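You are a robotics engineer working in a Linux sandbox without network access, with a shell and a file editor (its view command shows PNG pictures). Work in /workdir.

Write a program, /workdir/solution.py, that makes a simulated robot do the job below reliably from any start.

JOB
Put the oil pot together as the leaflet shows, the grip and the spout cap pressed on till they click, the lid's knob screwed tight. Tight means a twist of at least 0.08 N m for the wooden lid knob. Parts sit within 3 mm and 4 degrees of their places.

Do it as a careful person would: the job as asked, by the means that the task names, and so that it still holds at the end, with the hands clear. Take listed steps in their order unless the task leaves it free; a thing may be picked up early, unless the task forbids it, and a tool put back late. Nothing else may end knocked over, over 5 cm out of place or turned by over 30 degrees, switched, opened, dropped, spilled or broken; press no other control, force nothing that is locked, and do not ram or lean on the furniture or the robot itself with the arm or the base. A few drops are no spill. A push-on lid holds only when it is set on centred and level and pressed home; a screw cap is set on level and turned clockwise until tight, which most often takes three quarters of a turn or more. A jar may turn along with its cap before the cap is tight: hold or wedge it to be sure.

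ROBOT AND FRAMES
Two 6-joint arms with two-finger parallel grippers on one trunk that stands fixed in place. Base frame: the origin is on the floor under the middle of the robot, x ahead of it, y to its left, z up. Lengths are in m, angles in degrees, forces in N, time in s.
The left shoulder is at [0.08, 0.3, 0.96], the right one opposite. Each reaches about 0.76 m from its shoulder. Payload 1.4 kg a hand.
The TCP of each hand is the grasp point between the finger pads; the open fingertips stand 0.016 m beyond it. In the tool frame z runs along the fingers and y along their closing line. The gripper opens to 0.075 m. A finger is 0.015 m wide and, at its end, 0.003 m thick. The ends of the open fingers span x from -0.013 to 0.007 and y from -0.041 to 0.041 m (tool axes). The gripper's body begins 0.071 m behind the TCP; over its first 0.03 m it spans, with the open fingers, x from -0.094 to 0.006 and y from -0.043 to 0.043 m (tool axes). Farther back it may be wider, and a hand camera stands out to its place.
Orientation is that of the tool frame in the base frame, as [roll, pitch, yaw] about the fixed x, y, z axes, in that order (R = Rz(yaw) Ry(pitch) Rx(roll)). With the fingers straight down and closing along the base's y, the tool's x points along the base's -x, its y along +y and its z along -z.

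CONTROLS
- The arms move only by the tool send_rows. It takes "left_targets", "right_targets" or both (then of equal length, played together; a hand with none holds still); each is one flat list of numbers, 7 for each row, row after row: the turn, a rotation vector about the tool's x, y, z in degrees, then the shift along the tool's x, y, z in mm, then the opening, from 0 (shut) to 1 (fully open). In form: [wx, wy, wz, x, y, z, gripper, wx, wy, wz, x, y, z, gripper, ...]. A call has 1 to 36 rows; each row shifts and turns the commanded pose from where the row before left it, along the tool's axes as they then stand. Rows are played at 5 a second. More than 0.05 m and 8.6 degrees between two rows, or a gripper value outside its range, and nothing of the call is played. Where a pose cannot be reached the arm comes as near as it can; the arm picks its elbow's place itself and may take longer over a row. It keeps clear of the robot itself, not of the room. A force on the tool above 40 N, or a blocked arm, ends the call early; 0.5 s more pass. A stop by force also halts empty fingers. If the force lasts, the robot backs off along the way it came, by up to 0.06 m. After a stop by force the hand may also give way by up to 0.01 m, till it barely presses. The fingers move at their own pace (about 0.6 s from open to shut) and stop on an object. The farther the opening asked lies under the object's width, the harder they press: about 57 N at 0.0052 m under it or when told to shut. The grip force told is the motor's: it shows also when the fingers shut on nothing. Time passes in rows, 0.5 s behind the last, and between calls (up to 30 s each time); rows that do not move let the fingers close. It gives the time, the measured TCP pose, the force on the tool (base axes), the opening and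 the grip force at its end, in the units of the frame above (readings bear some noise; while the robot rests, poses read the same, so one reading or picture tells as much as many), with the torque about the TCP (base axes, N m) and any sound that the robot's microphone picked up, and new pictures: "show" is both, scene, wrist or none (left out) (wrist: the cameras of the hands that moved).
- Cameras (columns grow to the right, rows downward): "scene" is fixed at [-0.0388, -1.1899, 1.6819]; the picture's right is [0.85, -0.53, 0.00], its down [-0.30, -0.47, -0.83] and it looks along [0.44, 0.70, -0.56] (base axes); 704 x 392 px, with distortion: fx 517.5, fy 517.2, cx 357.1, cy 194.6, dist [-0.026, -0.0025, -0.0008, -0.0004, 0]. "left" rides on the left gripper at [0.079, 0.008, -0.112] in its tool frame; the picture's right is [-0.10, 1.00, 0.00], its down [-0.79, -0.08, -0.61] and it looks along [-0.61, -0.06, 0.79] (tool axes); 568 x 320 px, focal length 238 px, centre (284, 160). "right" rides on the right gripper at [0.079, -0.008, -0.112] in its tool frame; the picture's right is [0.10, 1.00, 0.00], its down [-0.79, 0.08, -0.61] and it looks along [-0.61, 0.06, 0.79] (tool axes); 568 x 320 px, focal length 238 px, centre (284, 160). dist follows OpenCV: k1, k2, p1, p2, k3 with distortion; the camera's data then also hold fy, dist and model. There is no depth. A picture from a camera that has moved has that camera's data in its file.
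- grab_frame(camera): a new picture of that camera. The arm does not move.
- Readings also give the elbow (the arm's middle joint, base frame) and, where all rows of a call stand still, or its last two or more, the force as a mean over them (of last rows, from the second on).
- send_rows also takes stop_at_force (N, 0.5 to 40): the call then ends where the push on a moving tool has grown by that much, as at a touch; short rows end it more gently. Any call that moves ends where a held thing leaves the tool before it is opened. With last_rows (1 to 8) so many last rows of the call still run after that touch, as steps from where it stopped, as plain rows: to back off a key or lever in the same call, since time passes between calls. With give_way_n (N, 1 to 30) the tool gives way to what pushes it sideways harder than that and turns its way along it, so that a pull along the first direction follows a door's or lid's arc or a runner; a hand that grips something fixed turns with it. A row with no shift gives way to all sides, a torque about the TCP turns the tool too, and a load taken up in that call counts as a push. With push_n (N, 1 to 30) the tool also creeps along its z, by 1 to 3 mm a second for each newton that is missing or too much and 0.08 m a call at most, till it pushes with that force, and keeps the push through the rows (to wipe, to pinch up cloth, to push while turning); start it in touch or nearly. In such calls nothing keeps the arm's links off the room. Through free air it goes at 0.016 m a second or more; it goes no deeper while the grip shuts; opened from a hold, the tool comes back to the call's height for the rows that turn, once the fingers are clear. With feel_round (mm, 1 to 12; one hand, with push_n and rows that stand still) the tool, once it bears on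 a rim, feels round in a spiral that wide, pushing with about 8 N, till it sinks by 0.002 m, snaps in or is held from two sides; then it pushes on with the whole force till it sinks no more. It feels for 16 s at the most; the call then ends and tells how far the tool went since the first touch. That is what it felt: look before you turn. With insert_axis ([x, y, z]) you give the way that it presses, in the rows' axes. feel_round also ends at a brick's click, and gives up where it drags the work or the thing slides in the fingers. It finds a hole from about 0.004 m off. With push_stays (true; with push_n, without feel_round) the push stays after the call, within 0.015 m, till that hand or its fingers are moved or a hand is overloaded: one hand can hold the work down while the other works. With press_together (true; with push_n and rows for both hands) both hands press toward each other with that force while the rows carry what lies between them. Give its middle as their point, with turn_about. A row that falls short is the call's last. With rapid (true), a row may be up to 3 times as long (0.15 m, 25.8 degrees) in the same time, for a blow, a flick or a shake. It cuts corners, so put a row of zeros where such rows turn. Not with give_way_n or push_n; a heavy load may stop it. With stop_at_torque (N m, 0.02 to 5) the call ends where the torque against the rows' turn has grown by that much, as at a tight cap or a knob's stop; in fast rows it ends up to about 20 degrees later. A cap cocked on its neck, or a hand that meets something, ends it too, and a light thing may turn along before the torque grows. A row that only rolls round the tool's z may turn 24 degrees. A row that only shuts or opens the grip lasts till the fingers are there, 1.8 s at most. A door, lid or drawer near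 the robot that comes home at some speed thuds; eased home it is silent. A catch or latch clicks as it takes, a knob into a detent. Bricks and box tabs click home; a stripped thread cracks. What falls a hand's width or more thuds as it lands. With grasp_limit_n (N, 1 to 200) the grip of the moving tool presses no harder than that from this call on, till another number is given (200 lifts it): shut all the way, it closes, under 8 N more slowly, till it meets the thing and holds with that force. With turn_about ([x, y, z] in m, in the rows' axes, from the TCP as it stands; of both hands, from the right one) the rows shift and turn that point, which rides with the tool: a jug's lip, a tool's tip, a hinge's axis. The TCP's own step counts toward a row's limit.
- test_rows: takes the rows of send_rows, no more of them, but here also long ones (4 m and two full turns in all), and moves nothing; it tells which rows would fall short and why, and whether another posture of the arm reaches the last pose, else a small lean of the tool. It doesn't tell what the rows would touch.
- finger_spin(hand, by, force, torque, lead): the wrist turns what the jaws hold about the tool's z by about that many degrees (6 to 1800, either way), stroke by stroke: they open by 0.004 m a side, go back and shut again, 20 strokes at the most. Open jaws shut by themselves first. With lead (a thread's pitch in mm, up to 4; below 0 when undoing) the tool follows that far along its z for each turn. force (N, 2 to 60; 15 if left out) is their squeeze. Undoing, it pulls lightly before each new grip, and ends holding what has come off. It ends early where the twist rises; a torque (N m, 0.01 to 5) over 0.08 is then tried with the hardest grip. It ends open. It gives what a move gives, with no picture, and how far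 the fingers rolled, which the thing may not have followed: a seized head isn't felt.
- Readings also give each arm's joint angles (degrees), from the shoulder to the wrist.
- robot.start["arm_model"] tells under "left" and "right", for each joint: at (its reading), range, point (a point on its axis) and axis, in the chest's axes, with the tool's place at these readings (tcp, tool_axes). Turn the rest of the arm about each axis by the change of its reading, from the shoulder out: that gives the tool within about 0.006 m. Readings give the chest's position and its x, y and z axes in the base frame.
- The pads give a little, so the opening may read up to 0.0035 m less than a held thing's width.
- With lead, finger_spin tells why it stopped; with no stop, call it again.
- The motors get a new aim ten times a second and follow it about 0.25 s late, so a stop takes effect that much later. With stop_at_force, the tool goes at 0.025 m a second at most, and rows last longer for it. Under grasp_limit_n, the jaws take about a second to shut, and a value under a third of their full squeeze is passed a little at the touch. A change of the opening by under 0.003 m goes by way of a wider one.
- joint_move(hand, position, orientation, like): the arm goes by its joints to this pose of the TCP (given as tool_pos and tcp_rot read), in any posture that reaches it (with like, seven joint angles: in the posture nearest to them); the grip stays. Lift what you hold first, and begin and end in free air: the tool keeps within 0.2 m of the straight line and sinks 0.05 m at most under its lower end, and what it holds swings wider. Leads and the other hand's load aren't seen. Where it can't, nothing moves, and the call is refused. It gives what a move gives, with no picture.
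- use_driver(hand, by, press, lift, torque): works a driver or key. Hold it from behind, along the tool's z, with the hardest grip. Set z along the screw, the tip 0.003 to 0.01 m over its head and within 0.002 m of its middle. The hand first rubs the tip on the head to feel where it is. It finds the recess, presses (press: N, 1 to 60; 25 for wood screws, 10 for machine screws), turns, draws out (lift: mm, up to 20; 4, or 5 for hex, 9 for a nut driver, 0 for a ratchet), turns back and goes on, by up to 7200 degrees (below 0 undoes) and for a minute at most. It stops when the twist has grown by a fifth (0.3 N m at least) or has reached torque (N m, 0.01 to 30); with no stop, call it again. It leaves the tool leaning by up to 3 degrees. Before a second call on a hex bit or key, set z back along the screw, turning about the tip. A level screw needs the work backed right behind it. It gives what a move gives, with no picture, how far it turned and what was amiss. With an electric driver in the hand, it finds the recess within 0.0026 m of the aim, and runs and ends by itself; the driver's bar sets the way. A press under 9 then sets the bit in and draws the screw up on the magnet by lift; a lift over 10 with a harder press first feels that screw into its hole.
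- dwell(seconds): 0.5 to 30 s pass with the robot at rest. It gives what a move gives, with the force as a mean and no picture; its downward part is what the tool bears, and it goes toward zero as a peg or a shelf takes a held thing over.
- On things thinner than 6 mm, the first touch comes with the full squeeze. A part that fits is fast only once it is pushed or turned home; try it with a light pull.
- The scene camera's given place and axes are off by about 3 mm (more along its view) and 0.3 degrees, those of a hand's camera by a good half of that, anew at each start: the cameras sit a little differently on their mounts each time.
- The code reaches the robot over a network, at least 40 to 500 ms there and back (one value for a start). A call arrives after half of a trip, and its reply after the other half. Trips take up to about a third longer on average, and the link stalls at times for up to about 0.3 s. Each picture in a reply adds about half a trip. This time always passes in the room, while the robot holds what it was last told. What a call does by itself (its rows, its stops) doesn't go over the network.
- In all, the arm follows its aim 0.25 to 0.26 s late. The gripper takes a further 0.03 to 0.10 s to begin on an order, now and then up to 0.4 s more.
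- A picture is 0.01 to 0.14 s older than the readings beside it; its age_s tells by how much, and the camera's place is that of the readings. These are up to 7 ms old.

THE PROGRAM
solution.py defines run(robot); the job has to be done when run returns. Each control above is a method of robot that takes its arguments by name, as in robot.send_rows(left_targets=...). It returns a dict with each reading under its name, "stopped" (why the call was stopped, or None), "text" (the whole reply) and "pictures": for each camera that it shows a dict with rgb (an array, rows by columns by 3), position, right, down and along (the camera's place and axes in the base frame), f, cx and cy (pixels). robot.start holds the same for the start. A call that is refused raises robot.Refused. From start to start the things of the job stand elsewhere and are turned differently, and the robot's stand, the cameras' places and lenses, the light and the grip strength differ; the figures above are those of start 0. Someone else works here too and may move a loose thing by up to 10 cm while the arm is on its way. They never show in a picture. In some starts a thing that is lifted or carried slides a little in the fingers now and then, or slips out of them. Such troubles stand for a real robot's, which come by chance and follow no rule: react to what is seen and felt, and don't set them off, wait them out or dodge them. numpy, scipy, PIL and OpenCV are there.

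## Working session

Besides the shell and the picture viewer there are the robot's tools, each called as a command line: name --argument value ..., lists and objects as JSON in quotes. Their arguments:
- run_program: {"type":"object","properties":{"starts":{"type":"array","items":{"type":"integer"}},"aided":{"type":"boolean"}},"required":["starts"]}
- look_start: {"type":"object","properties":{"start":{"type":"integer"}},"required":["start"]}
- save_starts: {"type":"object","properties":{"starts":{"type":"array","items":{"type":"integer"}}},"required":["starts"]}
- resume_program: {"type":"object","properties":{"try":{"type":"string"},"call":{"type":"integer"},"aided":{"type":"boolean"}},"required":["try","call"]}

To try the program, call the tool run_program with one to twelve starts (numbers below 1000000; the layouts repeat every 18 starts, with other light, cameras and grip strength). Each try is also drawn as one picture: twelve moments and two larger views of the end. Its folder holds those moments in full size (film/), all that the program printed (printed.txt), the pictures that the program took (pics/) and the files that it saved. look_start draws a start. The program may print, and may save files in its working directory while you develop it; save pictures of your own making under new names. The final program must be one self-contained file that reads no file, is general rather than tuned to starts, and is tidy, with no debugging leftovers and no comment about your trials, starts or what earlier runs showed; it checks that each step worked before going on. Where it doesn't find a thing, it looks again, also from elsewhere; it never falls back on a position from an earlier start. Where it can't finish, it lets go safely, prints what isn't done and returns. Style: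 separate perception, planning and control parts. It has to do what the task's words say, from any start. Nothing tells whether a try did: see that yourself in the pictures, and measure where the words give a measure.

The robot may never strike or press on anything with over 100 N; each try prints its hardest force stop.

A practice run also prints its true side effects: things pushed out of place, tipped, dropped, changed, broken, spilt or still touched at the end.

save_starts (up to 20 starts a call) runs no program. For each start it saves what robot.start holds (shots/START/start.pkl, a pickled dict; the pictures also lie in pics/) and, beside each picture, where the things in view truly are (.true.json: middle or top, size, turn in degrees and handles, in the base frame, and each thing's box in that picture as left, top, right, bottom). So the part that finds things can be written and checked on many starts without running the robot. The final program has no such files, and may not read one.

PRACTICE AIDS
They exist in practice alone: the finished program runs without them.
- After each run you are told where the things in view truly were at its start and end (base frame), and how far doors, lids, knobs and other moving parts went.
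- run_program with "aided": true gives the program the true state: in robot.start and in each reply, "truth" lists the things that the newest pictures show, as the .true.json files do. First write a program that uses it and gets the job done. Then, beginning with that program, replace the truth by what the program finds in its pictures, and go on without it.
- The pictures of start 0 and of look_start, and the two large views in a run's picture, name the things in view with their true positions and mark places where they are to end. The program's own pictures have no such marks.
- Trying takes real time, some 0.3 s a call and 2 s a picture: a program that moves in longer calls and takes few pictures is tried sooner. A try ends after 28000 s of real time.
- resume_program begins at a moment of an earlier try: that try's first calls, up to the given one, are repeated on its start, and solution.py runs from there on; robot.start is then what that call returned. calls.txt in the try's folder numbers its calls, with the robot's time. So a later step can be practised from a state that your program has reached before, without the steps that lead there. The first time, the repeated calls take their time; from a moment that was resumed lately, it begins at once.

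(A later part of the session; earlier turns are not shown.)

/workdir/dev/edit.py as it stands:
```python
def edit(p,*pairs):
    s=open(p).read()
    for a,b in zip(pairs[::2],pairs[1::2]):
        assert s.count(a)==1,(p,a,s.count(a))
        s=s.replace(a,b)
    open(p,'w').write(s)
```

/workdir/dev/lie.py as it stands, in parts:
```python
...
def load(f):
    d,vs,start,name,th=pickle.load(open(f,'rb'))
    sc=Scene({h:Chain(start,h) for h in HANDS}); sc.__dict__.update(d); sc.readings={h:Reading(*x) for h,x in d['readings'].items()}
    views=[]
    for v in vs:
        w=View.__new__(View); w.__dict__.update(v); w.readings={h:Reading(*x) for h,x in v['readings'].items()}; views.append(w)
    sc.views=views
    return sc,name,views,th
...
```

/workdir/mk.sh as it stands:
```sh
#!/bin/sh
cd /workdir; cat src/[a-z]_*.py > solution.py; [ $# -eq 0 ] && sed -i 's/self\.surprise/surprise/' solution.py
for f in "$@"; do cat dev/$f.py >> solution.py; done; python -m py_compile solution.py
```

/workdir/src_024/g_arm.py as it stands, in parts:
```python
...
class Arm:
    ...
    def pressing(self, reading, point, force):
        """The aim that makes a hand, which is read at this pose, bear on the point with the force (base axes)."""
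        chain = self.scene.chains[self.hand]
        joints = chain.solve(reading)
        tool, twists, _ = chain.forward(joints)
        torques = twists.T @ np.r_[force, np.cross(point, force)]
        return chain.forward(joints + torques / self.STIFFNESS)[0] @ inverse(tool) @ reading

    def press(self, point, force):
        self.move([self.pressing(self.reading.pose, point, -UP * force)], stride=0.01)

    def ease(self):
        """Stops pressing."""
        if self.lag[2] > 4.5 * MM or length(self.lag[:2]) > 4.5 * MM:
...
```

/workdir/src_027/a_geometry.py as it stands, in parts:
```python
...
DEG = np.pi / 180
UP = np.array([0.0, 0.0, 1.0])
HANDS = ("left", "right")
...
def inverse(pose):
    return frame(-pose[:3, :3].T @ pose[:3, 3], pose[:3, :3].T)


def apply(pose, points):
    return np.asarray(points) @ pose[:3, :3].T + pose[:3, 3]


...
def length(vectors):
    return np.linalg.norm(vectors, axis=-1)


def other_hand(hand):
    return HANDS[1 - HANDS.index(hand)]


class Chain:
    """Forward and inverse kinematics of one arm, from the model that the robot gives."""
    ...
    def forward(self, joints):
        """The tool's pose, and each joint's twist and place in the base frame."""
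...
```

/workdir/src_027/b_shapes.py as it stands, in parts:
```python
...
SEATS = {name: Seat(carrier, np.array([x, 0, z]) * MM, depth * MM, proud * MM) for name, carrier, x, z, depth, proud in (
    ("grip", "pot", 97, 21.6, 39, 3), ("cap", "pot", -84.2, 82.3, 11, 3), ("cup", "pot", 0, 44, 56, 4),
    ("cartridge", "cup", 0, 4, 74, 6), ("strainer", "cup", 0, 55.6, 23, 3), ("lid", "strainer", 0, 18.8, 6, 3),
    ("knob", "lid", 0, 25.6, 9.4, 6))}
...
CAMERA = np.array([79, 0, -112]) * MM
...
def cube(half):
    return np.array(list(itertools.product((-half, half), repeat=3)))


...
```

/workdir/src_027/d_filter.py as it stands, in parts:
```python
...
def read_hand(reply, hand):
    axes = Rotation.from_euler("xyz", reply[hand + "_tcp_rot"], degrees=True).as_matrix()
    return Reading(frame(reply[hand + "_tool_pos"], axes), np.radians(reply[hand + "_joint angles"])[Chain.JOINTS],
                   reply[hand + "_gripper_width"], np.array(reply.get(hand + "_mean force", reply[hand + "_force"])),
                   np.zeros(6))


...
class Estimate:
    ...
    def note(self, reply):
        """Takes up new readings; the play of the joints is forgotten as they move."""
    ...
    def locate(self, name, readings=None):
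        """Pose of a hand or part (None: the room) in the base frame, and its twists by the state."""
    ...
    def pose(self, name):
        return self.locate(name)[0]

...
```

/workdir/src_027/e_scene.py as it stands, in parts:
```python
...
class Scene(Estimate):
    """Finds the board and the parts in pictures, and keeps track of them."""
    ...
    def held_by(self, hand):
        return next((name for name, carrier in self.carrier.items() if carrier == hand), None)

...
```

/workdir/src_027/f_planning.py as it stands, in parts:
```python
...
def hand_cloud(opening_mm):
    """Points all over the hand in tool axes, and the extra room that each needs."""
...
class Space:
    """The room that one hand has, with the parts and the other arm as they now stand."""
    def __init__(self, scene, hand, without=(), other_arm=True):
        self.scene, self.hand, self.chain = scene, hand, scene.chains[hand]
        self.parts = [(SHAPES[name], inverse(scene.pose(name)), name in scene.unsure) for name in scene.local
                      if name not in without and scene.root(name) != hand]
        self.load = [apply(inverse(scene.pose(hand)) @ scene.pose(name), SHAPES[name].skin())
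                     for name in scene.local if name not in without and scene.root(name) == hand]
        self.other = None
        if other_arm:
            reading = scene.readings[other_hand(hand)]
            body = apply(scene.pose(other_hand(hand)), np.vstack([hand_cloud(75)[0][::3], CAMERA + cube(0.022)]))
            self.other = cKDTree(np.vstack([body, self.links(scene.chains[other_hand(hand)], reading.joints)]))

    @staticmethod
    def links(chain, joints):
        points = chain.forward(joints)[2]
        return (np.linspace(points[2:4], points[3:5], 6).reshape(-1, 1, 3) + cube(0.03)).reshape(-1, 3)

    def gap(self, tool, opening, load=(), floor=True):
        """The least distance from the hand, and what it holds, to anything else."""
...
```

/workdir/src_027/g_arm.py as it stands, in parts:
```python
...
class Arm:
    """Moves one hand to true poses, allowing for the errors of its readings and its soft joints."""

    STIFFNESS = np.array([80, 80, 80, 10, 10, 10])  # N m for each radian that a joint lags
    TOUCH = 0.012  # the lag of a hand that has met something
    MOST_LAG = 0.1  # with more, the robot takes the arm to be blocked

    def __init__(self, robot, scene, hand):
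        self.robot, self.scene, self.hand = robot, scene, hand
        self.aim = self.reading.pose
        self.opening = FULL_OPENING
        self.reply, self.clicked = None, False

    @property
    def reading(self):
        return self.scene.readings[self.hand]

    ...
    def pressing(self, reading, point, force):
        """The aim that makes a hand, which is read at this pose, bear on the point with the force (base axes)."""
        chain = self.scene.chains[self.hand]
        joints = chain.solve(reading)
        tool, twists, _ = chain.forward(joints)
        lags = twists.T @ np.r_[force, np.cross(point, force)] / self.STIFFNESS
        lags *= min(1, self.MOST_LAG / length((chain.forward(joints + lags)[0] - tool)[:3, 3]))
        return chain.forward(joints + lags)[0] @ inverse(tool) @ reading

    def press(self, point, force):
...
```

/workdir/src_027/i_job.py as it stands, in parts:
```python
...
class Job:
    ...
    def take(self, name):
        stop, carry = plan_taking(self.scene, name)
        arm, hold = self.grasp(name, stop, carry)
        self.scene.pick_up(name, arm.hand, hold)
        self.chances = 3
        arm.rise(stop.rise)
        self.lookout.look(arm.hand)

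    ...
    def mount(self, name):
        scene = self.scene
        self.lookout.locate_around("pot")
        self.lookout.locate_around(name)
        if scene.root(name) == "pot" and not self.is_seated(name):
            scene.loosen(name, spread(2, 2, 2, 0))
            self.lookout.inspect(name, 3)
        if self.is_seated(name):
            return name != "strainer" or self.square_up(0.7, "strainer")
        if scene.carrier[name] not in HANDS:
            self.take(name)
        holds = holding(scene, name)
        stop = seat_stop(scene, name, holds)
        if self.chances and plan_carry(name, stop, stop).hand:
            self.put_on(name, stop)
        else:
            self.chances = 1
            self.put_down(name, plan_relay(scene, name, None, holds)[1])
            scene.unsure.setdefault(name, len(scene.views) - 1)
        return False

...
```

```bash
cd /workdir && python - <<'E'
import sys; sys.path.insert(0,'dev')
from edit import edit
edit('src/g_arm.py',
"""    MOST_LAG = 0.1  # with more, the robot takes the arm to be blocked
""",
"""    MOST_LAG, MOST_BEND = 0.088, 9 * DEG  # with more, the robot takes the arm to be blocked
""",
"""        lags = twists.T @ np.r_[force, np.cross(point, force)] / self.STIFFNESS
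        lags *= min(1, self.MOST_LAG / length((chain.forward(joints + lags)[0] - tool)[:3, 3]))
        return chain.forward(joints + lags)[0] @ inverse(tool) @ reading
""",
"""        torques = twists.T @ np.r_[force, np.cross(point, force)]
        for share in np.linspace(1, 0.25, 16):  # the wrist gives up its share first
            lags = torques / self.STIFFNESS * [1, 1, 1, share, 1, 1]
            lag = length((chain.forward(joints + lags)[0] - tool)[:3, 3])
            if lag < self.MOST_LAG and abs(lags[3]) < self.MOST_BEND:
                break
        return chain.forward(joints + lags * min(1, self.MOST_LAG / lag))[0] @ inverse(tool) @ reading
""")
edit('src/i_job.py',
"""            self.take(name)
        holds""",
"""            self.take(name)
            self.lookout.locate("pot")
        holds""")
E
cat /tmp/blk.py; python /tmp/blk.py 027 | tail -30; cat dev/dry.py | head -60
```

```text
exec(open('/workdir/dev/calls.py').read().split("if __name__")[0])
for run in sys.argv[1:]:
  prev={}
  for r,h,R,rd,A,ch in aims(run):
    if h in prev:
        B=prev[h]
        for row in R: B=B@step_to_pose(np.r_[row[3:6]*MM,row[:3]*DEG])
        if ('blocked' in (r['stopped'] or '')) or (not r['stopped'] and length((B-rd.pose)[:3,3])>0.1):
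            print(run,r['n'],len(R),'lag',round(length((B-rd.pose)[:3,3])*1000),'ang',round(length(rotation_vector((inverse(B)@rd.pose)[:3,:3]))/DEG),'dq',(ch.solve(B)-ch.solve(rd.pose))/DEG,'q',rd.joints/DEG,'t',round(r['time_s']-t,1),(r['stopped'] or '')[:20])
    prev[h]=A; t=r['time_s']
# dry run with a perfect kinematic robot and no pictures
exec(open('/workdir/dev/t4.py').read().split("if __name__")[0])
os.makedirs('/tmp/dry',exist_ok=True); os.chdir('/tmp/dry')
class V:
    def __init__(s,c): s.camera=c
View=V
def _add(self,camera,picture): self.views.append(V(camera)); return self.views[-1]
def _study(self,view):
    for n in self.local: self.doubts[n]=0
    return {n:True for n in self.local if self.is_tracked(n)}
Scene.add_view=_add; Scene.study=_study
Scene.find_turn=lambda self,n,v:is_plain(10,1,1,1); Scene.find_lie=lambda self,n,v:True; Scene.recent_views=lambda self,n:[]
def _survey(self):
    for h,a in self.arms.items(): a.follow([rest_pose(self.scene.chains[h])])
    return True
Lookout.survey=_survey
exec(open('/workdir/dev/spy.py').read()); keep=lambda *a:0; TRACE[0]=open('/tmp/dry/trace.txt','w')
class Fake:
    class Refused(Exception): pass
    def __init__(s,S): s.start=S; s.r={k:v for k,v in S.items() if k!='pictures'}; s.P={h:read_hand(S,h).pose for h in HANDS}; s.C={h:Chain(S,h) for h in HANDS}; s.tw=0; s.pics=0
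    def grab_frame(s,camera): return dict(s.r,pictures={camera:0})
    def send_rows(s,**k):
        r=s.r=dict(s.r,text='',stopped=None,pictures={h:0 for h in HANDS}); s.pics+='show' in k
        for h in HANDS:
            if h+'_targets' not in k: continue
            for row in np.reshape(k[h+'_targets'],(-1,7)):
                assert length(row[:3])<8.6 and length(row[3:6])<50 and 0<=row[6]<=1,row
                s.P[h]=s.P[h]@step_to_pose(np.r_[row[3:6]*MM,row[:3]*DEG]); r['time_s']+=.2
            r['time_s']+=.7; P=s.P[h]; sc=SPY.job.scene
            r[h+'_tool_pos']=P[:3,3].copy(); r[h+'_tcp_rot']=Rotation.from_matrix(P[:3,:3]).as_euler('xyz',degrees=True)
            r[h+'_joint angles']=np.insert(s.C[h].solve(P)/DEG,2,0); r[h+'_gripper_width']=row[6]*.075 or WIDTH[0]
        if any(f.name=='press_on' for f in traceback.extract_stack()) and not any(f.name=='sink' for f in traceback.extract_stack()): r['text']='heard: snap'
        if 'stop_at_torque' in k:
            s.tw+=1
            if s.tw>9: r['stopped']='torque'; sc.turn('strainer',-2*DEG); sc.local['lid'][0,3]+=.004
        return r
WIDTH=[0]; wrap(Arm,'pinch',None,lambda self,n:WIDTH.__setitem__(0,PINCHES[n].width))
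for st in sys.argv[1:]:
    t=truejob(int(st)); S=pickle.load(open(f'/workdir/shots/{st}/start.pkl','rb')); SPY.robot=Fake(S); SPY.n=0
    job=SPY.job=Job(SPY); job.first=S; job.skip=0; job.step=-1; job.scene.board=t.scene.board
    for n in t.scene.local: job.scene.place(n,None,t.scene.local[n],U)
    job.run(); print(st,'calls',SPY.n,'pics',SPY.robot.pics,'time',SPY.t)Traceback (most recent call last):
  File "/tmp/blk.py", line 4, in <module>
    for r,h,R,rd,A,ch in aims(run):
                         ~~~~^^^^^
  File "<string>", line 4, in aims
FileNotFoundError: [Errno 2] No such file or directory: '/workdir/runs/027/spy.pkl'
```

```bash
cd /workdir && cat src/e_scene.py
```

```text
# Tilts (degrees) at which parts rest other than upright: tipped over the board's edge, or lying.
TILTS = {"lid": (9,), "cartridge": (13, 90), "grip": (90,), "cap": (90, 180), "knob": (64, 90, 180), "cup": (60,)}
SQUAT = ("cap", "knob")  # these look much alike however they lie


def resting(name, tilt, heading):
    """The part's pose, over the point under its middle, when it rests leaning toward the heading."""
    axes = rotation(UP * heading) @ rotation([0, tilt, 0])
    middle = axes[:2, 2] * SHAPES[name].height / 2
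    return frame(-np.r_[middle, (SHAPES[name].skin() @ axes[2]).min()], axes)


def resting_ways(name, steepest=180):
    tilts = [tilt for tilt in (0, *TILTS.get(name, ())) if tilt <= steepest]
    return [resting(name, tilt * DEG, heading * DEG) for tilt in tilts
            for heading in range(0, 360, 360 if tilt % 180 == 0 else 60 if tilt < 20 else 15 if name == "grip" else 30)]


class Scene(Estimate):
    """Finds the board and the parts in pictures, and keeps track of them."""

    GATE = 70
    TILE = 0.07

    def __init__(self, chains):
        super().__init__(chains)
        self.board = None
        self.views = []
        self.unsure = {}  # parts whose turn or lie is open, each with the first picture that may settle it
        self.doubts = {}  # how many pictures in a row did not show each part
        self.dropped = {}  # where parts left the fingers
        self.decoys = []  # parts, each with a place where something else was taken for it
        self.mishaps = {hand: [] for hand in HANDS}  # the postures in which something went wrong

    def shape(self, name):
        """The part's shape, without its handle or tab for as long as their direction is unknown."""
        return SHAPES[name].body if name in self.unsure else SHAPES[name]

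    def middle(self, name):
        return apply(self.pose(name), UP * SHAPES[name].height / 2)

    def root(self, name):
        """The hand that carries the part, or the part at the bottom of its stack."""
        return name if self.carrier.get(name) is None else self.root(self.carrier[name])

    def stack(self, name):
        """The part and all that has been put on it."""
        return [name] + [part for rider, carrier in self.carrier.items() if carrier == name for part in self.stack(rider)]

    def neighbours(self, name):
        """The parts that stand on the worktop near the part, itself included."""
        return [part for part in self.local
                if self.carrier[part] is None and length(self.middle(part) - self.middle(name)) < SHAPES[part].extent + 0.07]

    def held_by(self, hand):
        return next((name for name, carrier in self.carrier.items() if carrier == hand), None)

    def whole(self, name):
        """The shape of the part's stack."""
        return SHAPES[name].carrying([(SHAPES[part], foot_on_pot(part) - foot_on_pot(name)) for part in self.stack(name)[1:]])

    def add_view(self, camera, picture):
        last_cast = next((view.cast for view in reversed(self.views) if view.camera == camera), 0.0)
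        self.views.append(View(camera, picture, self.readings, last_cast))
        return self.views[-1]

    def setting(self, view):
        """The arms and the backdrop, each with its pose in the camera."""
        pieces = []
        for hand, reading in view.readings.items():
            tool, joints = self.locate(hand, view.readings)[0], self.chains[hand].forward(reading.joints)[2]
            pieces += [apply(tool, piece) for piece in hand_pieces(reading.opening) + [CAMERA + cube(0.022)]]
            pieces += [np.vstack([a + cube(0.03), b + cube(0.03)]) for a, b in zip(joints[:4], joints[1:])]
        room = inverse(self.locate_camera(view)[0])
        return [(Hull(pieces), room), (Backdrop(self.board), room)]

    def around(self, view, name, setting):
        """All that may hide the part or show behind it."""
        return setting + [(self.shape(part), self.in_view(view, part)[0]) for part in self.local if part != name]

    def apart(self, view, name, setting):
        """The same without the part's own stack."""
        return setting + [(self.shape(part), self.in_view(view, part)[0]) for part in self.local
                          if part not in self.stack(name)]

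    def find_board(self):
        """Takes the board's lowest and highest x and y from the green in all pictures."""
        cell, first = 0.005, np.array([0.15, -0.9])
        green = np.zeros((130, 360), np.uint8)
        for view in self.views:
            camera = inverse(self.locate_camera(view)[0])
            cells = np.moveaxis(np.indices(green.shape), 0, -1) * cell + first
            pixels = view.project(apply(camera, np.dstack([cells, np.full(green.shape, BOARD_TOP)])))
            colours = view.colours(pixels)
            green |= view.shows(pixels) & is_green(colours) & (hue(colours) < -0.17)
        green = cv2.morphologyEx(green, cv2.MORPH_OPEN, np.ones((7, 7), np.uint8))
        _, labels, sizes, _ = cv2.connectedComponentsWithStats(green)
        cells = np.argwhere((labels > 0) & (sizes[labels, cv2.CC_STAT_AREA] > 300))
        if len(cells):
            self.board = np.array([cells.min(0), cells.max(0)]) * cell + first

    def over_board(self, point, margin=0.0):
        return bool(np.all((point[:2] > self.board[0] + margin) & (point[:2] < self.board[1] - margin)))

    def floor(self, point):
        """The point of the worktop under this one; along the board's edge, halfway down to the counter."""
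        on_board = (self.over_board(point, 0.015) + self.over_board(point, -0.005)) / 2
        return np.r_[point[:2], COUNTER_TOP + on_board * (BOARD_TOP - COUNTER_TOP)]

    def worktop(self, name):
        """The lowest and highest x and y at which the part may rest."""
        return self.board + [[-0.035, -0.12], [0.05 - SHAPES[name].radius, 0.14]]

    def set_down(self, name, pose, level=20.0):
        """Starts the pose of a part that rests on the worktop afresh."""
        if tilt_of(pose) > 30 * DEG:
            deviation = spread(level, 3, 2, 12)
        elif tilt_of(pose) < DEG and self.over_board(pose[:3, 3], 0.03 if name == "lid" else 0.015):
            deviation = spread(level, 0.2, 0.1, 3)
        else:
            deviation = spread(level, 4, 6, 3)
        self.place(name, None, pose, adjoint(frame(axes=pose[:3, :3].T)) * deviation)

    def slacken(self, name, scale=1.0):
        """Allows for the held part having slid between the pads or, if it is held off its middle, swung there."""
        in_tool = np.r_[np.array([1.5, 0.3, 1.5]) * MM, np.array([0.4, 2.5 if name in LOOSE else 0.5, 0.4]) * DEG]
        self.loosen(name, adjoint(inverse(self.local[name])) * in_tool * scale)

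    def stir(self):
        """Allows for the loose parts on the pot having shifted within their play."""
        for name in LOOSE:
            if self.root(name) == "pot":
                self.relax(name, frame(SEATS[name].foot), [0.7, 0.7, 0, 0, 0, 1], spread(0.9, 0.25, 0.15, name == "strainer"))
        if self.root("knob") == "pot":
            self.relax("knob", frame(SEATS["knob"].foot), [0, 0, 1, 0.5, 0.5, 1], spread(0.3, 0.4, 0.5, 0))

    def pick_up(self, name, hand, hold):
        self.place(name, hand, hold, spread(0.4, 0.4, 0.3, 0.3))
        self.slacken(name)
        for record in (self.dropped, self.unsure, self.doubts):
            record.pop(name, None)

    def leave_on_pot(self, name):
        """Takes a part that is let go to have settled in its seat."""
        yaw = yaw_of(inverse(self.pose(SEATS[name].carrier)) @ self.pose(name)) * (name == "strainer")
        self.stir()
        self.place(name, SEATS[name].carrier, upright(SEATS[name].foot, yaw), spread(1.5, 1.5, 1.5, name == "strainer"))
        self.loosen("pot", spread(2, 0, 0, 1.5))

    def leave_on_board(self, name):
        """Takes a part that is let go to have settled on the board."""
        pose = self.pose(name)
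        if tilt_of(pose) < 30 * DEG:
            self.set_down(name, upright(np.r_[pose[:2, 3], BOARD_TOP], yaw_of(pose)), 4)
        else:
            self.set_down(name, pose, 8)
            self.unsure[name], self.dropped[name] = len(self.views), pose

    def leave_shifted(self, name, handle_pose):
        """Takes a part to have slid along with its handle."""
        before = self.pose(HANDLES[name])
        shift, turn = (handle_pose - before)[:3, 3] * [1, 1, 0], yaw_of(handle_pose @ inverse(before))
        pose = shifted(turned(self.pose(name), before[:3, 3], turn), shift)
        self.local[name] = inverse(self.pose(self.carrier[name])) @ pose
        self.stir()
        self.loosen("pot", spread(1.5, 0, 0, 1.5))

    def lose(self, name):
        self.dropped[name] = self.pose(name)
        self.forget(name)

    def doubt(self, name):
        """Has the part looked at closely before it is handled again."""
        self.doubts[name] = 2
        if self.carrier[name] is None:
            self.unsure.setdefault(name, len(self.views))

    def disbelieve(self, name):
        """Has a part that could not be made out sought afresh."""
        self.doubts[name] = 2
        if name not in self.carrier.values():
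            self.decoys.append((name, self.pose(name)[:2, 3]))
            self.forget(name)
            self.unsure.pop(name, None)

    def fit(self, view, name, setting, farthest):
        """Fits the part to the picture near where it is believed to be."""
        pose, twists = self.in_view(view, name)
        middle = apply(pose, UP * SHAPES[name].height / 2)
        if middle[2] < 0.04 or (view.camera in HANDS and length(middle) > 0.55):
            return None
        covariance = twists @ self.covariance @ twists.T
        doubt = np.sqrt(np.trace(covariance[:3, :3]) + np.trace(covariance[3:5, 3:5]) * SHAPES[name].extent ** 2)
        reach = int(np.clip(3 + 3 * doubt * view.focal[0] / middle[2], 4, farthest))
        return fit_shape(view, self.shape(name), pose, 4 * covariance + np.diag(spread(1, 1, 0.5, 0.5) ** 2),
                         self.around(view, name, setting), reach, sure=self.carrier[name] in HANDS)

    def confirm(self, view, name, setting, farthest=36):
        """True if the picture shows the part where it should be, False if it plainly does not, else None."""
        fit = self.fit(view, name, setting, farthest)
        if fit is None:
            return None
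        coloured, in_sight = colour_share(view, self.shape(name), fit.pose, self.around(view, name, setting))
        enough = fit.count >= (8 if self.carrier[name] in HANDS else 12)
        matches = fit.share > 0.5 and enough and (coloured > 0.6 or in_sight < 0.15)
        if matches and self.fuse(view, name, fit, self.GATE):
            return True
        plain = fit.sought >= 18 and in_sight > 0.35
        return False if plain and (matches or fit.share < 0.4 or coloured < 0.4) else None

    def sightings(self, view, name, setting, region, ways):
        """The likeliest resting poses of the part within the region (lowest and highest x and y), best first."""
        shape, camera, others = self.whole(name).body, setting[0][1], self.apart(view, name, setting)
        lattice = view.lattice(4)
        depth = cast_all(others, view.rays(lattice.reshape(-1, 2)))[0].reshape(lattice.shape[:2])

        def is_free(pixels):
            cell = np.clip(pixels, 0, view.size - 1).astype(int) // 4
            return view.shows(pixels) & (depth[cell[..., 1], cell[..., 0]] >= Backdrop.DEPTH)

        found = []
        for x, y in itertools.product(*(np.arange(low + self.TILE / 2, high + self.TILE / 2, self.TILE)
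                                        for low, high in region.T)):
            spot = np.array([x, y, BOARD_TOP])
            seen = apply(camera, spot)
            if seen[2] < 0.08 or np.abs(view.project(seen) / view.size - 0.5).max() > 0.75:
                continue
            if view.camera in HANDS and length(seen) > 0.6:
                continue
            count = int(self.TILE / max(1.7 * seen[2] / view.focal[0], 1.5 * MM)) + 1
            steps = ((np.arange(count) + 0.5) / count - 0.5) * self.TILE
            shifts = np.array(list(itertools.product(steps, steps, [0.0])))
            shifts = shifts[((spot + shifts)[:, :2] < region[1] + self.TILE / count).all(1)]
            for way in ways:
                scores = score_shifts(view, shape, camera @ shifted(way, spot), shifts @ camera[:3, :3].T, is_free)
                pose = shifted(way, spot + shifts[scores.argmax()])
                if scores.max() > 0.3 and all(length(pose[:2, 3] - place) > 0.025 for part, place in self.decoys if part == name):
                    found.append((scores.max(), pose))
        checked = []
        for _, pose in sorted(found, key=lambda item: -item[0])[:6]:
            loose = adjoint(frame(axes=pose[:3, :3].T)) * spread(10, 3, 3, 8)
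            fit = fit_shape(view, shape, camera @ pose, loose @ loose.T, others, 4)
            if fit is not None and fit.count >= 12:
                coloured, in_sight = colour_share(view, shape, fit.pose, others)
                if in_sight > 0.5 and not (name == "strainer" and self.is_lid(view, fit.pose, others)):
                    checked.append((fit.share * coloured - 0.05 * (tilt_of(pose) > DEG), pose))
        return sorted(checked, key=lambda item: -item[0])

    @staticmethod
    def is_lid(view, pose, others):
        """Whether a disc that was taken for the strainer has the lid's red rim."""
        fit = fit_shape(view, SHAPES["lid"], pose @ frame(UP * 15 * MM), np.diag(spread(5, 5, 5, 1) ** 2), others, 4)
        return fit is not None and fit.share > 0.45

    def search(self, view, name, region, steepest=15, least_score=0.55):
        """Looks for the part on the worktop, tilted by up to so many degrees. Tells whether it was found."""
        if view.camera not in HANDS and name in ("lid", "strainer"):
            return False  # from afar they look alike
        setting = self.setting(view)
        sightings = self.sightings(view, name, setting, region, resting_ways(name, steepest))
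        if not sightings or sightings[0][0] < max(least_score, 0.68 * (view.camera not in HANDS)):
            return False
        self.set_down(name, sightings[0][1])
        self.unsure[name], self.doubts[name] = self.views.index(view), 0
        for part in SHAPES:
            if self.root(part) == name and self.is_tracked(part):
                self.confirm(view, part, setting, 5)
        return True

    def search_missing(self, view, steepest, least_score):
        for name in SHAPES:
            if name not in self.local and (steepest < 30 or max(TILTS.get(name, [0])) > 30):
                self.search(view, name, self.worktop(name), steepest, least_score)

    def is_over_seat(self, name, pose):
        return name in SEATS and length(pose[:2, 3] - apply(self.pose("pot"), foot_on_pot(name))[:2]) < 0.06

    def search_seat(self, view, name):
        """Looks whether a part that was dropped over the pot has fallen into its seat."""
        if name not in self.dropped or not self.is_over_seat(name, self.dropped[name]):
            return False
        setting = self.setting(view)
        for share in (0, 0.2, 0.4):
            self.place(name, SEATS[name].carrier, frame(SEATS[name].foot + UP * share * SEATS[name].depth), spread(6, 6, 8, 8))
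            if self.confirm(view, name, setting):
                self.doubts[name] = 0
                return True
        self.forget(name)
        return False

    def recent_views(self, name, count=7):
        """The pictures since the part was found that show it largest."""
        sizes, farthest = [], 0.27 if name in SQUAT else np.inf
        for view in self.views[self.unsure[name]:]:
            middle = apply(self.in_view(view, name)[0], UP * SHAPES[name].height / 2)
            if middle[2] > 0.05 and length(middle) < farthest and view.shows(view.project(middle)):
                sizes.append((view.focal[0] / length(middle), view))
        return [view for _, view in sorted(sizes, key=lambda item: -item[0])[:count]]

    def find_turn(self, name, views):
        """Finds which way the pot's handle or the strainer's tab points. Tells whether that is plain."""
        turns = (np.arange(-60, 60, 0.75) if self.carrier[name] else np.arange(0, 360, 3)) * DEG
        scores = np.zeros(len(turns))
        shape = self.whole(name)
        for view in views:
            pose, others = self.in_view(view, name)[0], self.apart(view, name, self.setting(view))
            for i, turn in enumerate(turns):
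                edges = visible_edges(view, shape, pose @ upright((0, 0, 0), turn), others, shape.radius + 4 * MM)
                edges = select(edges, view.shows(edges.pixels))
                if len(edges.points):
                    offsets, strength = edge_candidates(view, shape, edges, 2)
                    strength = (strength * (1 - 0.1 * offsets ** 2)).max(1)
                    scores[i] += np.where(is_telling(edges), strength - 0.2, 0.6 * (strength - 0.25)).sum()
        best = scores.argmax()
        rival = scores[np.abs(wrapped(turns - turns[best])) > 12 * DEG].max()
        plain = is_plain(scores[best], max(rival, 2), *((1.3, 5) if self.carrier[name] else (1.6, 7)))
        if plain:
            self.turn(name, turns[best])
            self.loosen(name, spread(0, 0, 0, (turns[1] - turns[0]) / DEG))
        return plain

    def find_lie(self, name, views):
        """Finds how a round part stands or lies. Tells whether that is plain."""
        views = [(view, self.setting(view)) for view in views[:3]]
        if not views:
            return False
        spot, trials = self.floor(self.middle(name)), []
        for way in resting_ways(name):
            trial = copy.copy(self)
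            trial.mean, trial.covariance, trial.local = self.mean.copy(), self.covariance.copy(), dict(self.local)
            trial.set_down(name, shifted(way, spot), 6)
            for view, setting in views:
                trial.confirm(view, name, setting, 12)
            fits = [fit for fit in (trial.fit(view, name, setting, 2) for view, setting in views) if fit]
            share = sum(fit.count for fit in fits) / (sum(fit.sought for fit in fits) + 5)
            trials.append((sum(fit.likeness for fit in fits), share, trial))
            if trials[0][1] > 0.85 and name not in self.dropped and name not in SQUAT:
                break
        score, share, best = max(trials, key=lambda item: item[0])
        self.mean, self.covariance, self.local = best.mean, best.covariance, best.local
        rivals = [item[0] for item in trials if tilt_of(inverse(best.pose(name)) @ item[2].pose(name)) > 25 * DEG]
        return share > 0.55 and is_plain(score, max(rivals, default=0), 1.06, 0.1)

    def make_sure(self, name):
        """Tries to settle the turn or the lie of a part that was found. Tells whether it is settled."""
        find = self.find_turn if len(SHAPES[name].plates) else self.find_lie
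        if name in self.unsure and find(name, self.recent_views(name)):
            del self.unsure[name]
        return name not in self.unsure

    def is_tracked(self, name):
        """Whether the part's place is known, and enough of it shows there to be fitted."""
        if name not in self.local or (name == "strainer" and name in self.carrier.values()):
            return False
        return not (self.carrier[name] in self.unsure and SEATS[name].foot[0])

    def study(self, view):
        """Checks each known part against the picture, and seeks nearby those that have left their places.

        Gives the verdict on each part.
        """
        setting = self.setting(view)
        verdicts = {name: self.confirm(view, name, setting) for name in SHAPES if self.is_tracked(name)}
        for name in list(verdicts):
            if self.carrier[name] in HANDS and verdicts[name] is False and view.camera in HANDS:
                self.slacken(name, 4)
                verdicts[name] = self.confirm(view, name, setting)
            elif not self.carrier[name] and self.stack_verdict(name, verdicts) is False and tilt_of(self.pose(name)) < 30 * DEG:
                nearby = self.pose(name)[:2, 3] + np.array([[-0.14], [0.14]])
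                verdicts[name] = self.search(view, name, np.clip(nearby, *self.worktop(name)))
        for name in verdicts:
            verdict = self.stack_verdict(name, verdicts)
            if verdict is not None and (verdict or view.camera in HANDS):
                self.doubts[name] = 0 if verdict else self.doubts.get(name, 0) + 1
        return verdicts

    def stack_verdict(self, name, verdicts):
        """The verdict on the part's stack as a whole."""
        stack = [verdicts.get(part) for part in self.stack(name)]
        return True if True in stack else False if False in stack else None

    def is_missing(self, name):
        """Whether the part was never found or was lost, or pictures have repeatedly failed to show it."""
        return name not in self.local or (self.carrier[name] not in HANDS and self.doubts.get(name, 0) > 1)

    def misfit(self, name):
        """The shift and turn (pot's axes) by which the part is off its place."""
        return pose_to_step(inverse(self.pose("pot") @ frame(foot_on_pot(name))) @ self.pose(name))

    def offset(self, name):
        """How far the strainer is turned, or another part shifted, from its place, as a share of what the job allows."""
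        misfit = self.misfit(name)
        return abs(misfit[5]) / ALLOWED_TURN if name == "strainer" else length(misfit[:2]) / ALLOWED_SHIFT


def is_plain(score, rival, ratio, lead):
    return score > max(ratio * rival, rival + lead)
```

```bash
cd /workdir && ls runs | tail -12; ls runs/027* | head -30; cat dev/sb.sh dev/fin.sh; cat dev/calls.py
```

```text
025_start208
025_start209
025_start210
026_start209
027_start101
027_start125
027_start126
027_start133
027_start136
027_start139
027_start142
027_start150
runs/027_start101:
calls.txt
ck_126.pkl
ck_165.pkl
ck_18.pkl
ck_195.pkl
ck_232.pkl
ck_258.pkl
ck_298.pkl
ck_335.pkl
ck_377.pkl
ck_512.pkl
ck_522.pkl
ck_557.pkl
ck_582.pkl
ck_66.pkl
film
film.png
ops.pkl
pics
printed.txt
solution.py
spy.pkl
trace.txt

runs/027_start125:
calls.txt
ck_138.pkl
ck_17.pkl
ck_182.pkl
#!/bin/sh
# sb.sh RUN PATTERN [before] [after]
grep -v -E "fingers|backoff|CHECKP" /workdir/runs/$1/trace.txt | sed -E 's/ [0-9]+s [0-9]+r//; s/<run_path>.Setback: //; s/  +/ /g' | grep -B${3:-6} -A${4:-0} -E "SETBACK.*$2" | cut -c1-${W:-260}
#!/bin/sh
for d in /workdir/runs/$1*; do echo -n "${d##*start}: "; sed -n '/END/,$p' $d/trace.txt | grep -E "SITS (cup|strainer|lid)|REL" | sed 's/^\[[^]]*\]//; s/SITS//; s/lidyaw.*//; s/ t0//' | tr '\n' ' ' | sed 's/  */ /g; s/\[ /[/g'; echo; done
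exec(open('/workdir/dev/off.py').read())
np.set_printoptions(suppress=True,linewidth=220,precision=1)
def aims(run):
    L,_=pickle.load(open(f'/workdir/runs/{run}/spy.pkl','rb'))
    ck=L[0].get('ck'); S=ck['start'] if ck else L[0]
    CH={h:Chain(S,h) for h in HANDS}; A={h:ck['arms'][h][0] if ck else read_hand(S,h).pose for h in HANDS}
    for r in L:
        if r['call']=='send_rows':
            h=[k for k in r['args'] if 'targets' in k][0][:-8]; R=np.reshape(r['args'][h+'_targets'],(-1,7))
            for row in R: A[h]=A[h]@step_to_pose(np.r_[row[3:6]*MM,row[:3]*DEG])
            rd=read_hand(r,h)
            if r['stopped'] or 'out of reach' in r['text']: A[h]=rd.pose
            yield r,h,R,rd,A[h],CH[h]
if __name__=='__main__':
  for r,h,R,rd,A,ch in aims(sys.argv[1]):
    if int(sys.argv[2])<=r['n']<=int(sys.argv[3]):
        print(r['n'],h[0],len(R),'pos',(rd.pose[:3,3]*1000).round(),'lag',(rd.pose-A)[:3,3]*1000,'q',rd.joints/DEG,'q-aim',(ch.solve(rd.pose)-ch.solve(A))[:4]/DEG,'F',rd.force.round(),'w',round(rd.opening*1000),'pic' if r.get('pictures') else '',(r['stopped'] or '')[:60])
```

```bash
cd /workdir && export OMP_NUM_THREADS=1; sh dev/sb.sh 027_start101 "other arm" 10 3; grep -n "other arm" runs/027_start101/calls.txt | cut -c1-400
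```

```text
(no output)
```

```bash
cd /workdir && grep -n "other arm" runs/027_start101/*.txt | cut -c1-400; grep -n SETBACK runs/027_start101/trace.txt | cut -c1-200; grep -l "other arm" runs/0*/trace.txt
```

```text
runs/027_start101/trace.txt:173:[231 410s 588r]   TEXT {} right hand out of reach, approached as far as the arm can: row 1 (row 1: the arm would meet the other arm; short by 0.004 m and 0.0 degrees)
130:[164 305s 438r] SETBACK <run_path>.Setback: the cup does not go in
174:[232 413s 594r] SETBACK <run_path>.Setback: the right hand is at the end of its reach
runs/027_start101/trace.txt
```

```bash
cd /workdir && export OMP_NUM_THREADS=1; sed -n 158,182p runs/027_start101/trace.txt | cut -c1-220; cat > /tmp/oa.py <<'E'
exec(open('/workdir/dev/calls.py').read().split("if __name__")[0])
L,_=pickle.load(open('/workdir/runs/027_start101/spy.pkl','rb'))
S=L[0]; sc=Scene({h:Chain(S,h) for h in HANDS}); sc.note(S)
for r in L:
    if 205<=r['n']<=232 and 'left_tool_pos' in r:
        sc.readings={h:read_hand(r,h) for h in HANDS}
        sp=Space(sc,'left')
        print(r['n'],r['left_tool_pos'],r['right_tool_pos'],np.round(r['left_tcp_rot']),np.round(r['right_tcp_rot']),round(1000*sp.gap(sc.pose('left'),.075)))
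E
python /tmp/oa.py | awk 'NR%3==0'
```

```text
[205 369s 521r]   sink 0.8 1.8,0.1,8.2 L2 F1 | -0.2,-0.2,3.8 L2 F1 | -0.9,-0.2,1.3 L2 F1 | -0.6,0.2,0.8 L2 F2
[205 369s 521r]   settle right [ 0.6 -0.2 -0.8 -0.  -0.2 -0. ]
[206 371s 524r]   fingers right 0.0 -> 54.7 39.0
[208 375s 532r]   search 41 knob False [(0.24, [551.0, -407.0], 0)] err[1.4 1.4 0.5] tilt 17.2/62
[208 375s 532r] look 41 right pot+.67/72/1.0/.8/1 cup+.98/57/1.0/.5/3 cart+.93/143/1.0/1.0/1 stra+1.00/21/1.0/.1/1 grip+1.00/27/1.0/.4/0 knob-.32/17/.9/1.0/-1
[208 375s 532r] took cartridge right lean 35 err[ 2.2  0.9 -0.2] tilt 1.1/1
[209 382s 543r]   travel right [546.7  -0.1 969.9] q [33. 46. 46. 50. 90. -5.] err [ 0.   1.  -0.2  0.2 -0.2  0. ]
[210 383s 546r] look 42 right pot?.00/0/.0/.0/-1 cup+.96/92/.9/.6/10 cart+.98/147/1.0/1.0/0 cap+.96/23/1.0/.5/1 lid+.70/69/1.0/1.0/0
[211 390s 554r]   travel left [419.5  42.  991.6] q [ 42.   4. 111.  13. 111.  14.] err [-1.4 -0.4 -1.7  0.4 -0.   0.3]
[212 391s 556r] look 43 left pot?.33/20/1.0/.3/-1 cup+.96/128/1.0/.6/10 cart+.95/63/1.0/.9/1 stra+.71/59/.9/1.0/2 grip+.82/51/.9/1.0/1 cap+.73/16/1.0/1.0/2
[216 395s 562r]   settle right [-0.6  0.3 -0.7 -0.2  0.3 -0. ]
[217 396s 564r] look 44 right cup+.97/102/1.0/.5/6 cart+.99/154/1.0/1.0/3 cap+.84/21/1.0/.4/1 lid+.66/62/1.0/1.0/0
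[218 397s 567r] look 45 left pot?.38/25/1.0/.3/-1 cup+.95/124/1.0/.6/4 cart+.97/74/1.0/.9/1 stra+.70/58/.9/1.0/0 grip+.82/50/.9/1.0/0 cap+.77/17/1.0/1.0/1
[218 397s 567r]   settle right [ 0.1 -0.3  0.  -0.3  0.2 -0.1]
[218 397s 567r] lined cartridge err[ 1.4  2.2 -0.6] tilt 0.4/0 pot err[ 2.   2.2 -0. ] tilt 0.0/0 yaw -0.1 ['right', 'left']
[231 410s 588r]   TEXT {} right hand out of reach, approached as far as the arm can: row 1 (row 1: the arm would meet the other arm; short by 0.004 m and 0.0 degrees)
[232 413s 594r] SETBACK <run_path>.Setback: the right hand is at the end of its reach
[232 413s 594r]   backoff left [420.8  41.8 993.3]
[232 413s 594r]   backoff right [549.1   0.7 972.9]
[232 413s 594r] CHECKPOINT rec
[233 420s 603r]   travel left [285.5 382.2 999.1] q [-19.  -4. 105.  72.  92.  -2.] err [-1.4 -0.1  3.1 -0.1 -0.5 -0.1]
[234 422s 606r]   travel right [547.    2.3 970.2] q [ 36.  48.  42.  52. 101.  12.] err [ 0.1  0.2  1.9  0.1 -0.3 -0.3]
[235 423s 609r] look 46 right pot+.88/14/.0/.0/0 cup+.69/72/1.0/.5/3 cart+.97/146/1.0/1.0/0 cap+.84/26/.9/1.0/0
[236 428s 616r]   travel left [457.2 103.  991.7] q [ 21.   4. 112.  12.  71. -18.] err [-0.5 -2.  -1.6  0.1  0.3 -0.5]
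[237 429s 619r] look 47 left pot?.30/21/1.0/.3/-1 cup+.78/101/1.0/.6/3 cart+.97/67/1.0/.8/3 stra+.73/46/.9/.9/0 grip?.25/6/.6/.1/-1 cap+1.00/32/1.0/1.0/1
207 [0.2858, 0.3826, 0.9962] [0.4189, -0.2069, 0.9246] [ 179.    8. -164.] [-177.   38. -166.] 40
210 [0.2856, 0.3827, 0.9964] [0.5402, 0.0109, 0.9844] [ 179.    8. -164.] [-176.   39. -141.] 40
213 [0.4206, 0.0371, 0.9961] [0.5403, 0.0109, 0.9732] [178.  55. 160.] [-176.   38. -141.] 4
216 [0.4206, 0.037, 0.996] [0.5414, 0.0122, 0.978] [178.  55. 160.] [-176.   40. -141.] 4
219 [0.4206, 0.037, 0.9959] [0.5408, 0.0126, 0.9704] [178.  55. 160.] [-176.   39. -141.] 0
222 [0.4205, 0.037, 0.9958] [0.5424, 0.0118, 0.9553] [178.  55. 160.] [-176.   39. -141.] -5
225 [0.4205, 0.037, 0.9958] [0.5407, 0.0116, 0.9354] [178.  55. 160.] [-176.   39. -141.] -13
228 [0.4205, 0.037, 0.9957] [0.5423, 0.0132, 0.9254] [178.  55. 160.] [-176.   40. -141.] -22
231 [0.4204, 0.0371, 0.9958] [0.5424, 0.0128, 0.9249] [178.  55. 160.] [-176.   40. -141.] -22
```

```bash
cd /workdir && export OMP_NUM_THREADS=1; grep -n "SEATS = " -A12 src/b_shapes.py; ./mk.sh spy; (time python dev/dry.py 0 1 2 3 4 5 6 7 8 9 10 11 12 13 14 15 16 17) 2>&1 | grep -v -E "^Done" | tail -50; grep lined /tmp/dry/trace.txt | sed 's/.*lined \([a-z]*\).*yaw [-0-9.]* /\1 /' | sort | uniq -c; cp /tmp/dry/trace.txt /tmp/dry/before.txt
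```

```text
29:SEATS = {name: Seat(carrier, np.array([x, 0, z]) * MM, depth * MM, proud * MM) for name, carrier, x, z, depth, proud in (
30-    ("grip", "pot", 97, 21.6, 39, 3), ("cap", "pot", -84.2, 82.3, 11, 3), ("cup", "pot", 0, 44, 56, 4),
31-    ("cartridge", "cup", 0, 4, 74, 6), ("strainer", "cup", 0, 55.6, 23, 3), ("lid", "strainer", 0, 18.8, 6, 3),
32-    ("knob", "lid", 0, 25.6, 9.4, 6))}
33-CLICKING = ("grip", "cap")
34-LOOSE = ("cup", "strainer", "lid")
35-HANDLES = {"strainer": "strainer", "lid": "knob"}  # what is pinched to shift a part where it sits
36-
37-
38-def foot_on_pot(name):
39-    return np.zeros(3) if name == "pot" else SEATS[name].foot + foot_on_pot(SEATS[name].carrier)
40-
41-
The oil pot is put together.
2 calls 386 pics 96 time 742.8000000000262
The oil pot is put together.
3 calls 385 pics 95 time 700.5000000000183
The oil pot is put together.
4 calls 409 pics 101 time 768.9000000000307
The oil pot is put together.
5 calls 410 pics 101 time 785.4000000000335
The oil pot is put together.
6 calls 405 pics 100 time 741.9000000000261
The oil pot is put together.
7 calls 384 pics 96 time 709.8000000000196
The oil pot is put together.
8 calls 385 pics 96 time 720.700000000022
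Traceback (most recent call last):
  File "/workdir/dev/dry.py", line 42, in <module>
    job.run(); print(st,'calls',SPY.n,'pics',SPY.robot.pics,'time',SPY.t)
    ~~~~~~~^^
  File "/workdir/src/i_job.py", line 340, in run
    while steps and self.attempt(steps[0][1]):
                    ~~~~~~~~~~~~^^^^^^^^^^^^^
  File "<string>", line 130, in attempt
  File "/workdir/src/i_job.py", line 328, in attempt
    if step():
       ~~~~^^
  File "/workdir/src/i_job.py", line 264, in mount
    self.lookout.locate_around(name)
    ~~~~~~~~~~~~~~~~~~~~~~~~~~^^^^^^
  File "/workdir/src/h_lookout.py", line 131, in locate_around
    self.locate(name)
    ~~~~~~~~~~~^^^^^^
  File "/workdir/src/h_lookout.py", line 119, in locate
    self.seek(name)
    ~~~~~~~~~^^^^^^
  File "<string>", line 42, in g
  File "/workdir/src/h_lookout.py", line 109, in seek
    if not scene.is_missing(name) or scene.search_seat(view, name) or scene.search(view, name, scene.worktop(name), 180):
                                                                      ~~~~~~~~~~~~^^^^^^^^^^^^^^^^^^^^^^^^^^^^^^^^^^^^^^
  File "<string>", line 110, in g
  File "<string>", line 42, in g
  File "/workdir/src/e_scene.py", line 259, in search
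    setting = self.setting(view)
  File "/workdir/src/e_scene.py", line 70, in setting
    for hand, reading in view.readings.items():
                         ^^^^^^^^^^^^^
AttributeError: 'V' object has no attribute 'readings'

real	1m53.687s
user	1m52.451s
sys	0m0.482s
      1 [125 199s 76r] lined cartridge  pot  ['right', 'left']
      1 [125 201s 36r] lined cartridge  pot  ['right', 'left']
      1 [125 202s 93r] lined cartridge  pot  ['right', 'left']
      1 [125 205s 16r] lined cartridge  pot  ['right', 'left']
      1 [125 206s 102r] lined cartridge  pot  ['right', 'left']
      1 [125 206s 52r] lined cartridge  pot  ['right', 'left']
      1 [125 206s 5r] lined cartridge  pot  ['right', 'left']
      1 [126 205s 26r] lined cartridge  pot  ['right', 'left']
      1 [126 210s 64r] lined cartridge  pot  ['right', 'left']
      1 [128 206s 112r] lined cartridge  pot  ['right', 'left']
      1 [162 259s 94r] lined strainer  pot  ['right', 'left']
      1 [163 260s 36r] lined strainer  pot  ['right', 'left']
      1 [163 261s 16r] lined strainer  pot  ['right', 'left']
      1 [163 264s 102r] lined strainer  pot  ['right', 'left']
      1 [163 266s 26r] lined strainer  pot  ['right', 'left']
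      1 [167 269s 112r] lined strainer  pot  ['right', 'left']
      1 [185 298s 79r] lined strainer  pot  ['left', 'right']
      1 [185 305s 8r] lined strainer  pot  ['right', 'left']
      1 [187 307s 55r] lined strainer  pot  ['left', 'right']
      1 [188 318s 67r] lined strainer  pot  ['left', 'right']
      1 [197 323s 94r] lined lid  pot  ['left', 'right']
      1 [198 323s 17r] lined lid  pot  ['left', 'right']
      1 [199 322s 37r] lined lid  pot  ['left', 'right']
      1 [199 327s 103r] lined lid  pot  ['left', 'right']
      1 [199 331s 27r] lined lid  pot  ['left', 'right']
      1 [203 341s 113r] lined lid  pot  ['left', 'right']
      1 [22 39s 1r] lined grip  pot  ['right', 'left']
      1 [22 39s 22r] lined grip  pot  ['left', 'right']
      1 [22 39s 73r] lined grip  pot  ['left', 'right']
      1 [22 40s 107r] lined grip  pot  ['right', 'left']
      1 [22 41s 32r] lined grip  pot  ['left', 'right']
      1 [22 42s 60r] lined grip  pot  ['right', 'left']
      1 [22 42s 90r] lined grip  pot  ['right', 'left']
      1 [22 42s 99r] lined grip  pot  ['right', 'left']
      1 [22 43s 49r] lined grip  pot  ['right', 'left']
      1 [22 44s 12r] lined grip  pot  ['right', 'left']
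      1 [220 366s 8r] lined lid  pot  ['right', 'left']
      1 [221 361s 80r] lined lid  pot  ['left', 'right']
      1 [223 372s 56r] lined lid  pot  ['left', 'right']
      1 [224 387s 68r] lined lid  pot  ['left', 'right']
      1 [225 373s 95r] lined knob  pot  ['right', 'left']
      1 [226 372s 18r] lined knob  pot  ['right', 'left']
      1 [227 369s 38r] lined knob  pot  ['left', 'right']
      1 [227 380s 104r] lined knob  pot  ['right', 'left']
      1 [227 386s 28r] lined knob  pot  ['right', 'left']
      1 [248 418s 9r] lined knob  pot  ['right', 'left']
      1 [249 411s 81r] lined knob  pot  ['right', 'left']
      1 [251 426s 57r] lined knob  pot  ['right', 'left']
      1 [252 440s 69r] lined knob  pot  ['right', 'left']
      1 [58 100s 50r] lined cap  pot  ['right', 'left']
      1 [58 100s 91r] lined cap  pot  ['left', 'right']
      1 [58 102s 100r] lined cap  pot  ['right', 'left']
      1 [58 96s 23r] lined cap  pot  ['left', 'right']
      1 [58 96s 34r] lined cap  pot  ['right', 'left']
      1 [58 97s 2r] lined cap  pot  ['right', 'left']
      1 [58 97s 61r] lined cap  pot  ['left', 'right']
      1 [58 97s 74r] lined cap  pot  ['right', 'left']
      1 [58 98s 14r] lined cap  pot  ['left', 'right']
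      1 [59 98s 109r] lined cap  pot  ['left', 'right']
      1 [89 144s 75r] lined cup  pot  ['left', 'right']
      1 [89 145s 25r] lined cup  pot  ['left', 'right']
      1 [89 145s 35r] lined cup  pot  ['left', 'right']
      1 [89 146s 15r] lined cup  pot  ['left', 'right']
      1 [89 147s 92r] lined cup  pot  ['left', 'right']
      1 [89 148s 4r] lined cup  pot  ['right', 'left']
      1 [89 149s 51r] lined cup  pot  ['right', 'left']
      1 [89 150s 101r] lined cup  pot  ['right', 'left']
      1 [90 151s 63r] lined cup  pot  ['left', 'right']
      1 [91 148s 111r] lined cup  pot  ['left', 'right']
```

```bash
cd /workdir && export OMP_NUM_THREADS=1; python - <<'E'
import sys; sys.path.insert(0,'dev')
from edit import edit
edit('src/f_planning.py',
"""            reading = scene.readings[other_hand(hand)]
            body = apply(scene.pose(other_hand(hand)), np.vstack([hand_cloud(75)[0][::3], CAMERA + cube(0.022)]))
            self.other = cKDTree(np.vstack([body, self.links(scene.chains[other_hand(hand)], reading.joints)]))
""",
"""            other = other_hand(hand)
            body = apply(scene.pose(other), np.vstack([hand_cloud(75)[0][::3], CAMERA + cube(0.022)]))
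            body = np.vstack([body, self.links(scene.chains[other], scene.readings[other].joints)])
            if scene.held_by(other):  # that arm needs room to lower its part
                body = np.vstack([body, body - UP * SEATS[scene.held_by(other)].depth])
            self.other = cKDTree(body)
""")
E
./mk.sh spy; (python dev/dry.py 0 1 2 3 4 5 6 7 8 28 29 12 13 14 15 16 17) 2>&1 | grep -v -E "^Done|put together" | tail -20 | cut -c1-150; grep lined /tmp/dry/trace.txt | sed 's/.*lined \([a-z]*\).*pot /\1 /' | sort | uniq -c
```

```text
0 calls 407 pics 101 time 749.3000000000266
1 calls 385 pics 96 time 698.9000000000178
2 calls 386 pics 96 time 741.0000000000258
3 calls 385 pics 95 time 702.1000000000188
4 calls 409 pics 101 time 768.9000000000307
5 calls 409 pics 101 time 780.500000000033
6 calls 405 pics 100 time 741.500000000026
7 calls 384 pics 96 time 710.6000000000198
8 calls 385 pics 96 time 722.3000000000221
28 calls 383 pics 95 time 693.9000000000169
29 calls 385 pics 96 time 693.3000000000168
12 calls 407 pics 101 time 757.7000000000287
Traceback (most recent call last):
  File "/workdir/dev/dry.py", line 40, in <module>
    job=SPY.job=Job(SPY); job.first=S; job.skip=0; job.step=-1; job.scene.board=t.scene.board
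                                                                                ^^^^^^^
AttributeError: 'NoneType' object has no attribute 'scene'
      6 cap  ['left', 'right']
      6 cap  ['right', 'left']
     12 cartridge  ['right', 'left']
      8 cup  ['left', 'right']
      4 cup  ['right', 'left']
      3 grip  ['left', 'right']
      9 grip  ['right', 'left']
      1 knob  ['left', 'right']
     11 knob  ['right', 'left']
     11 lid  ['left', 'right']
      1 lid  ['right', 'left']
      3 strainer  ['left', 'right']
      9 strainer  ['right', 'left']
```

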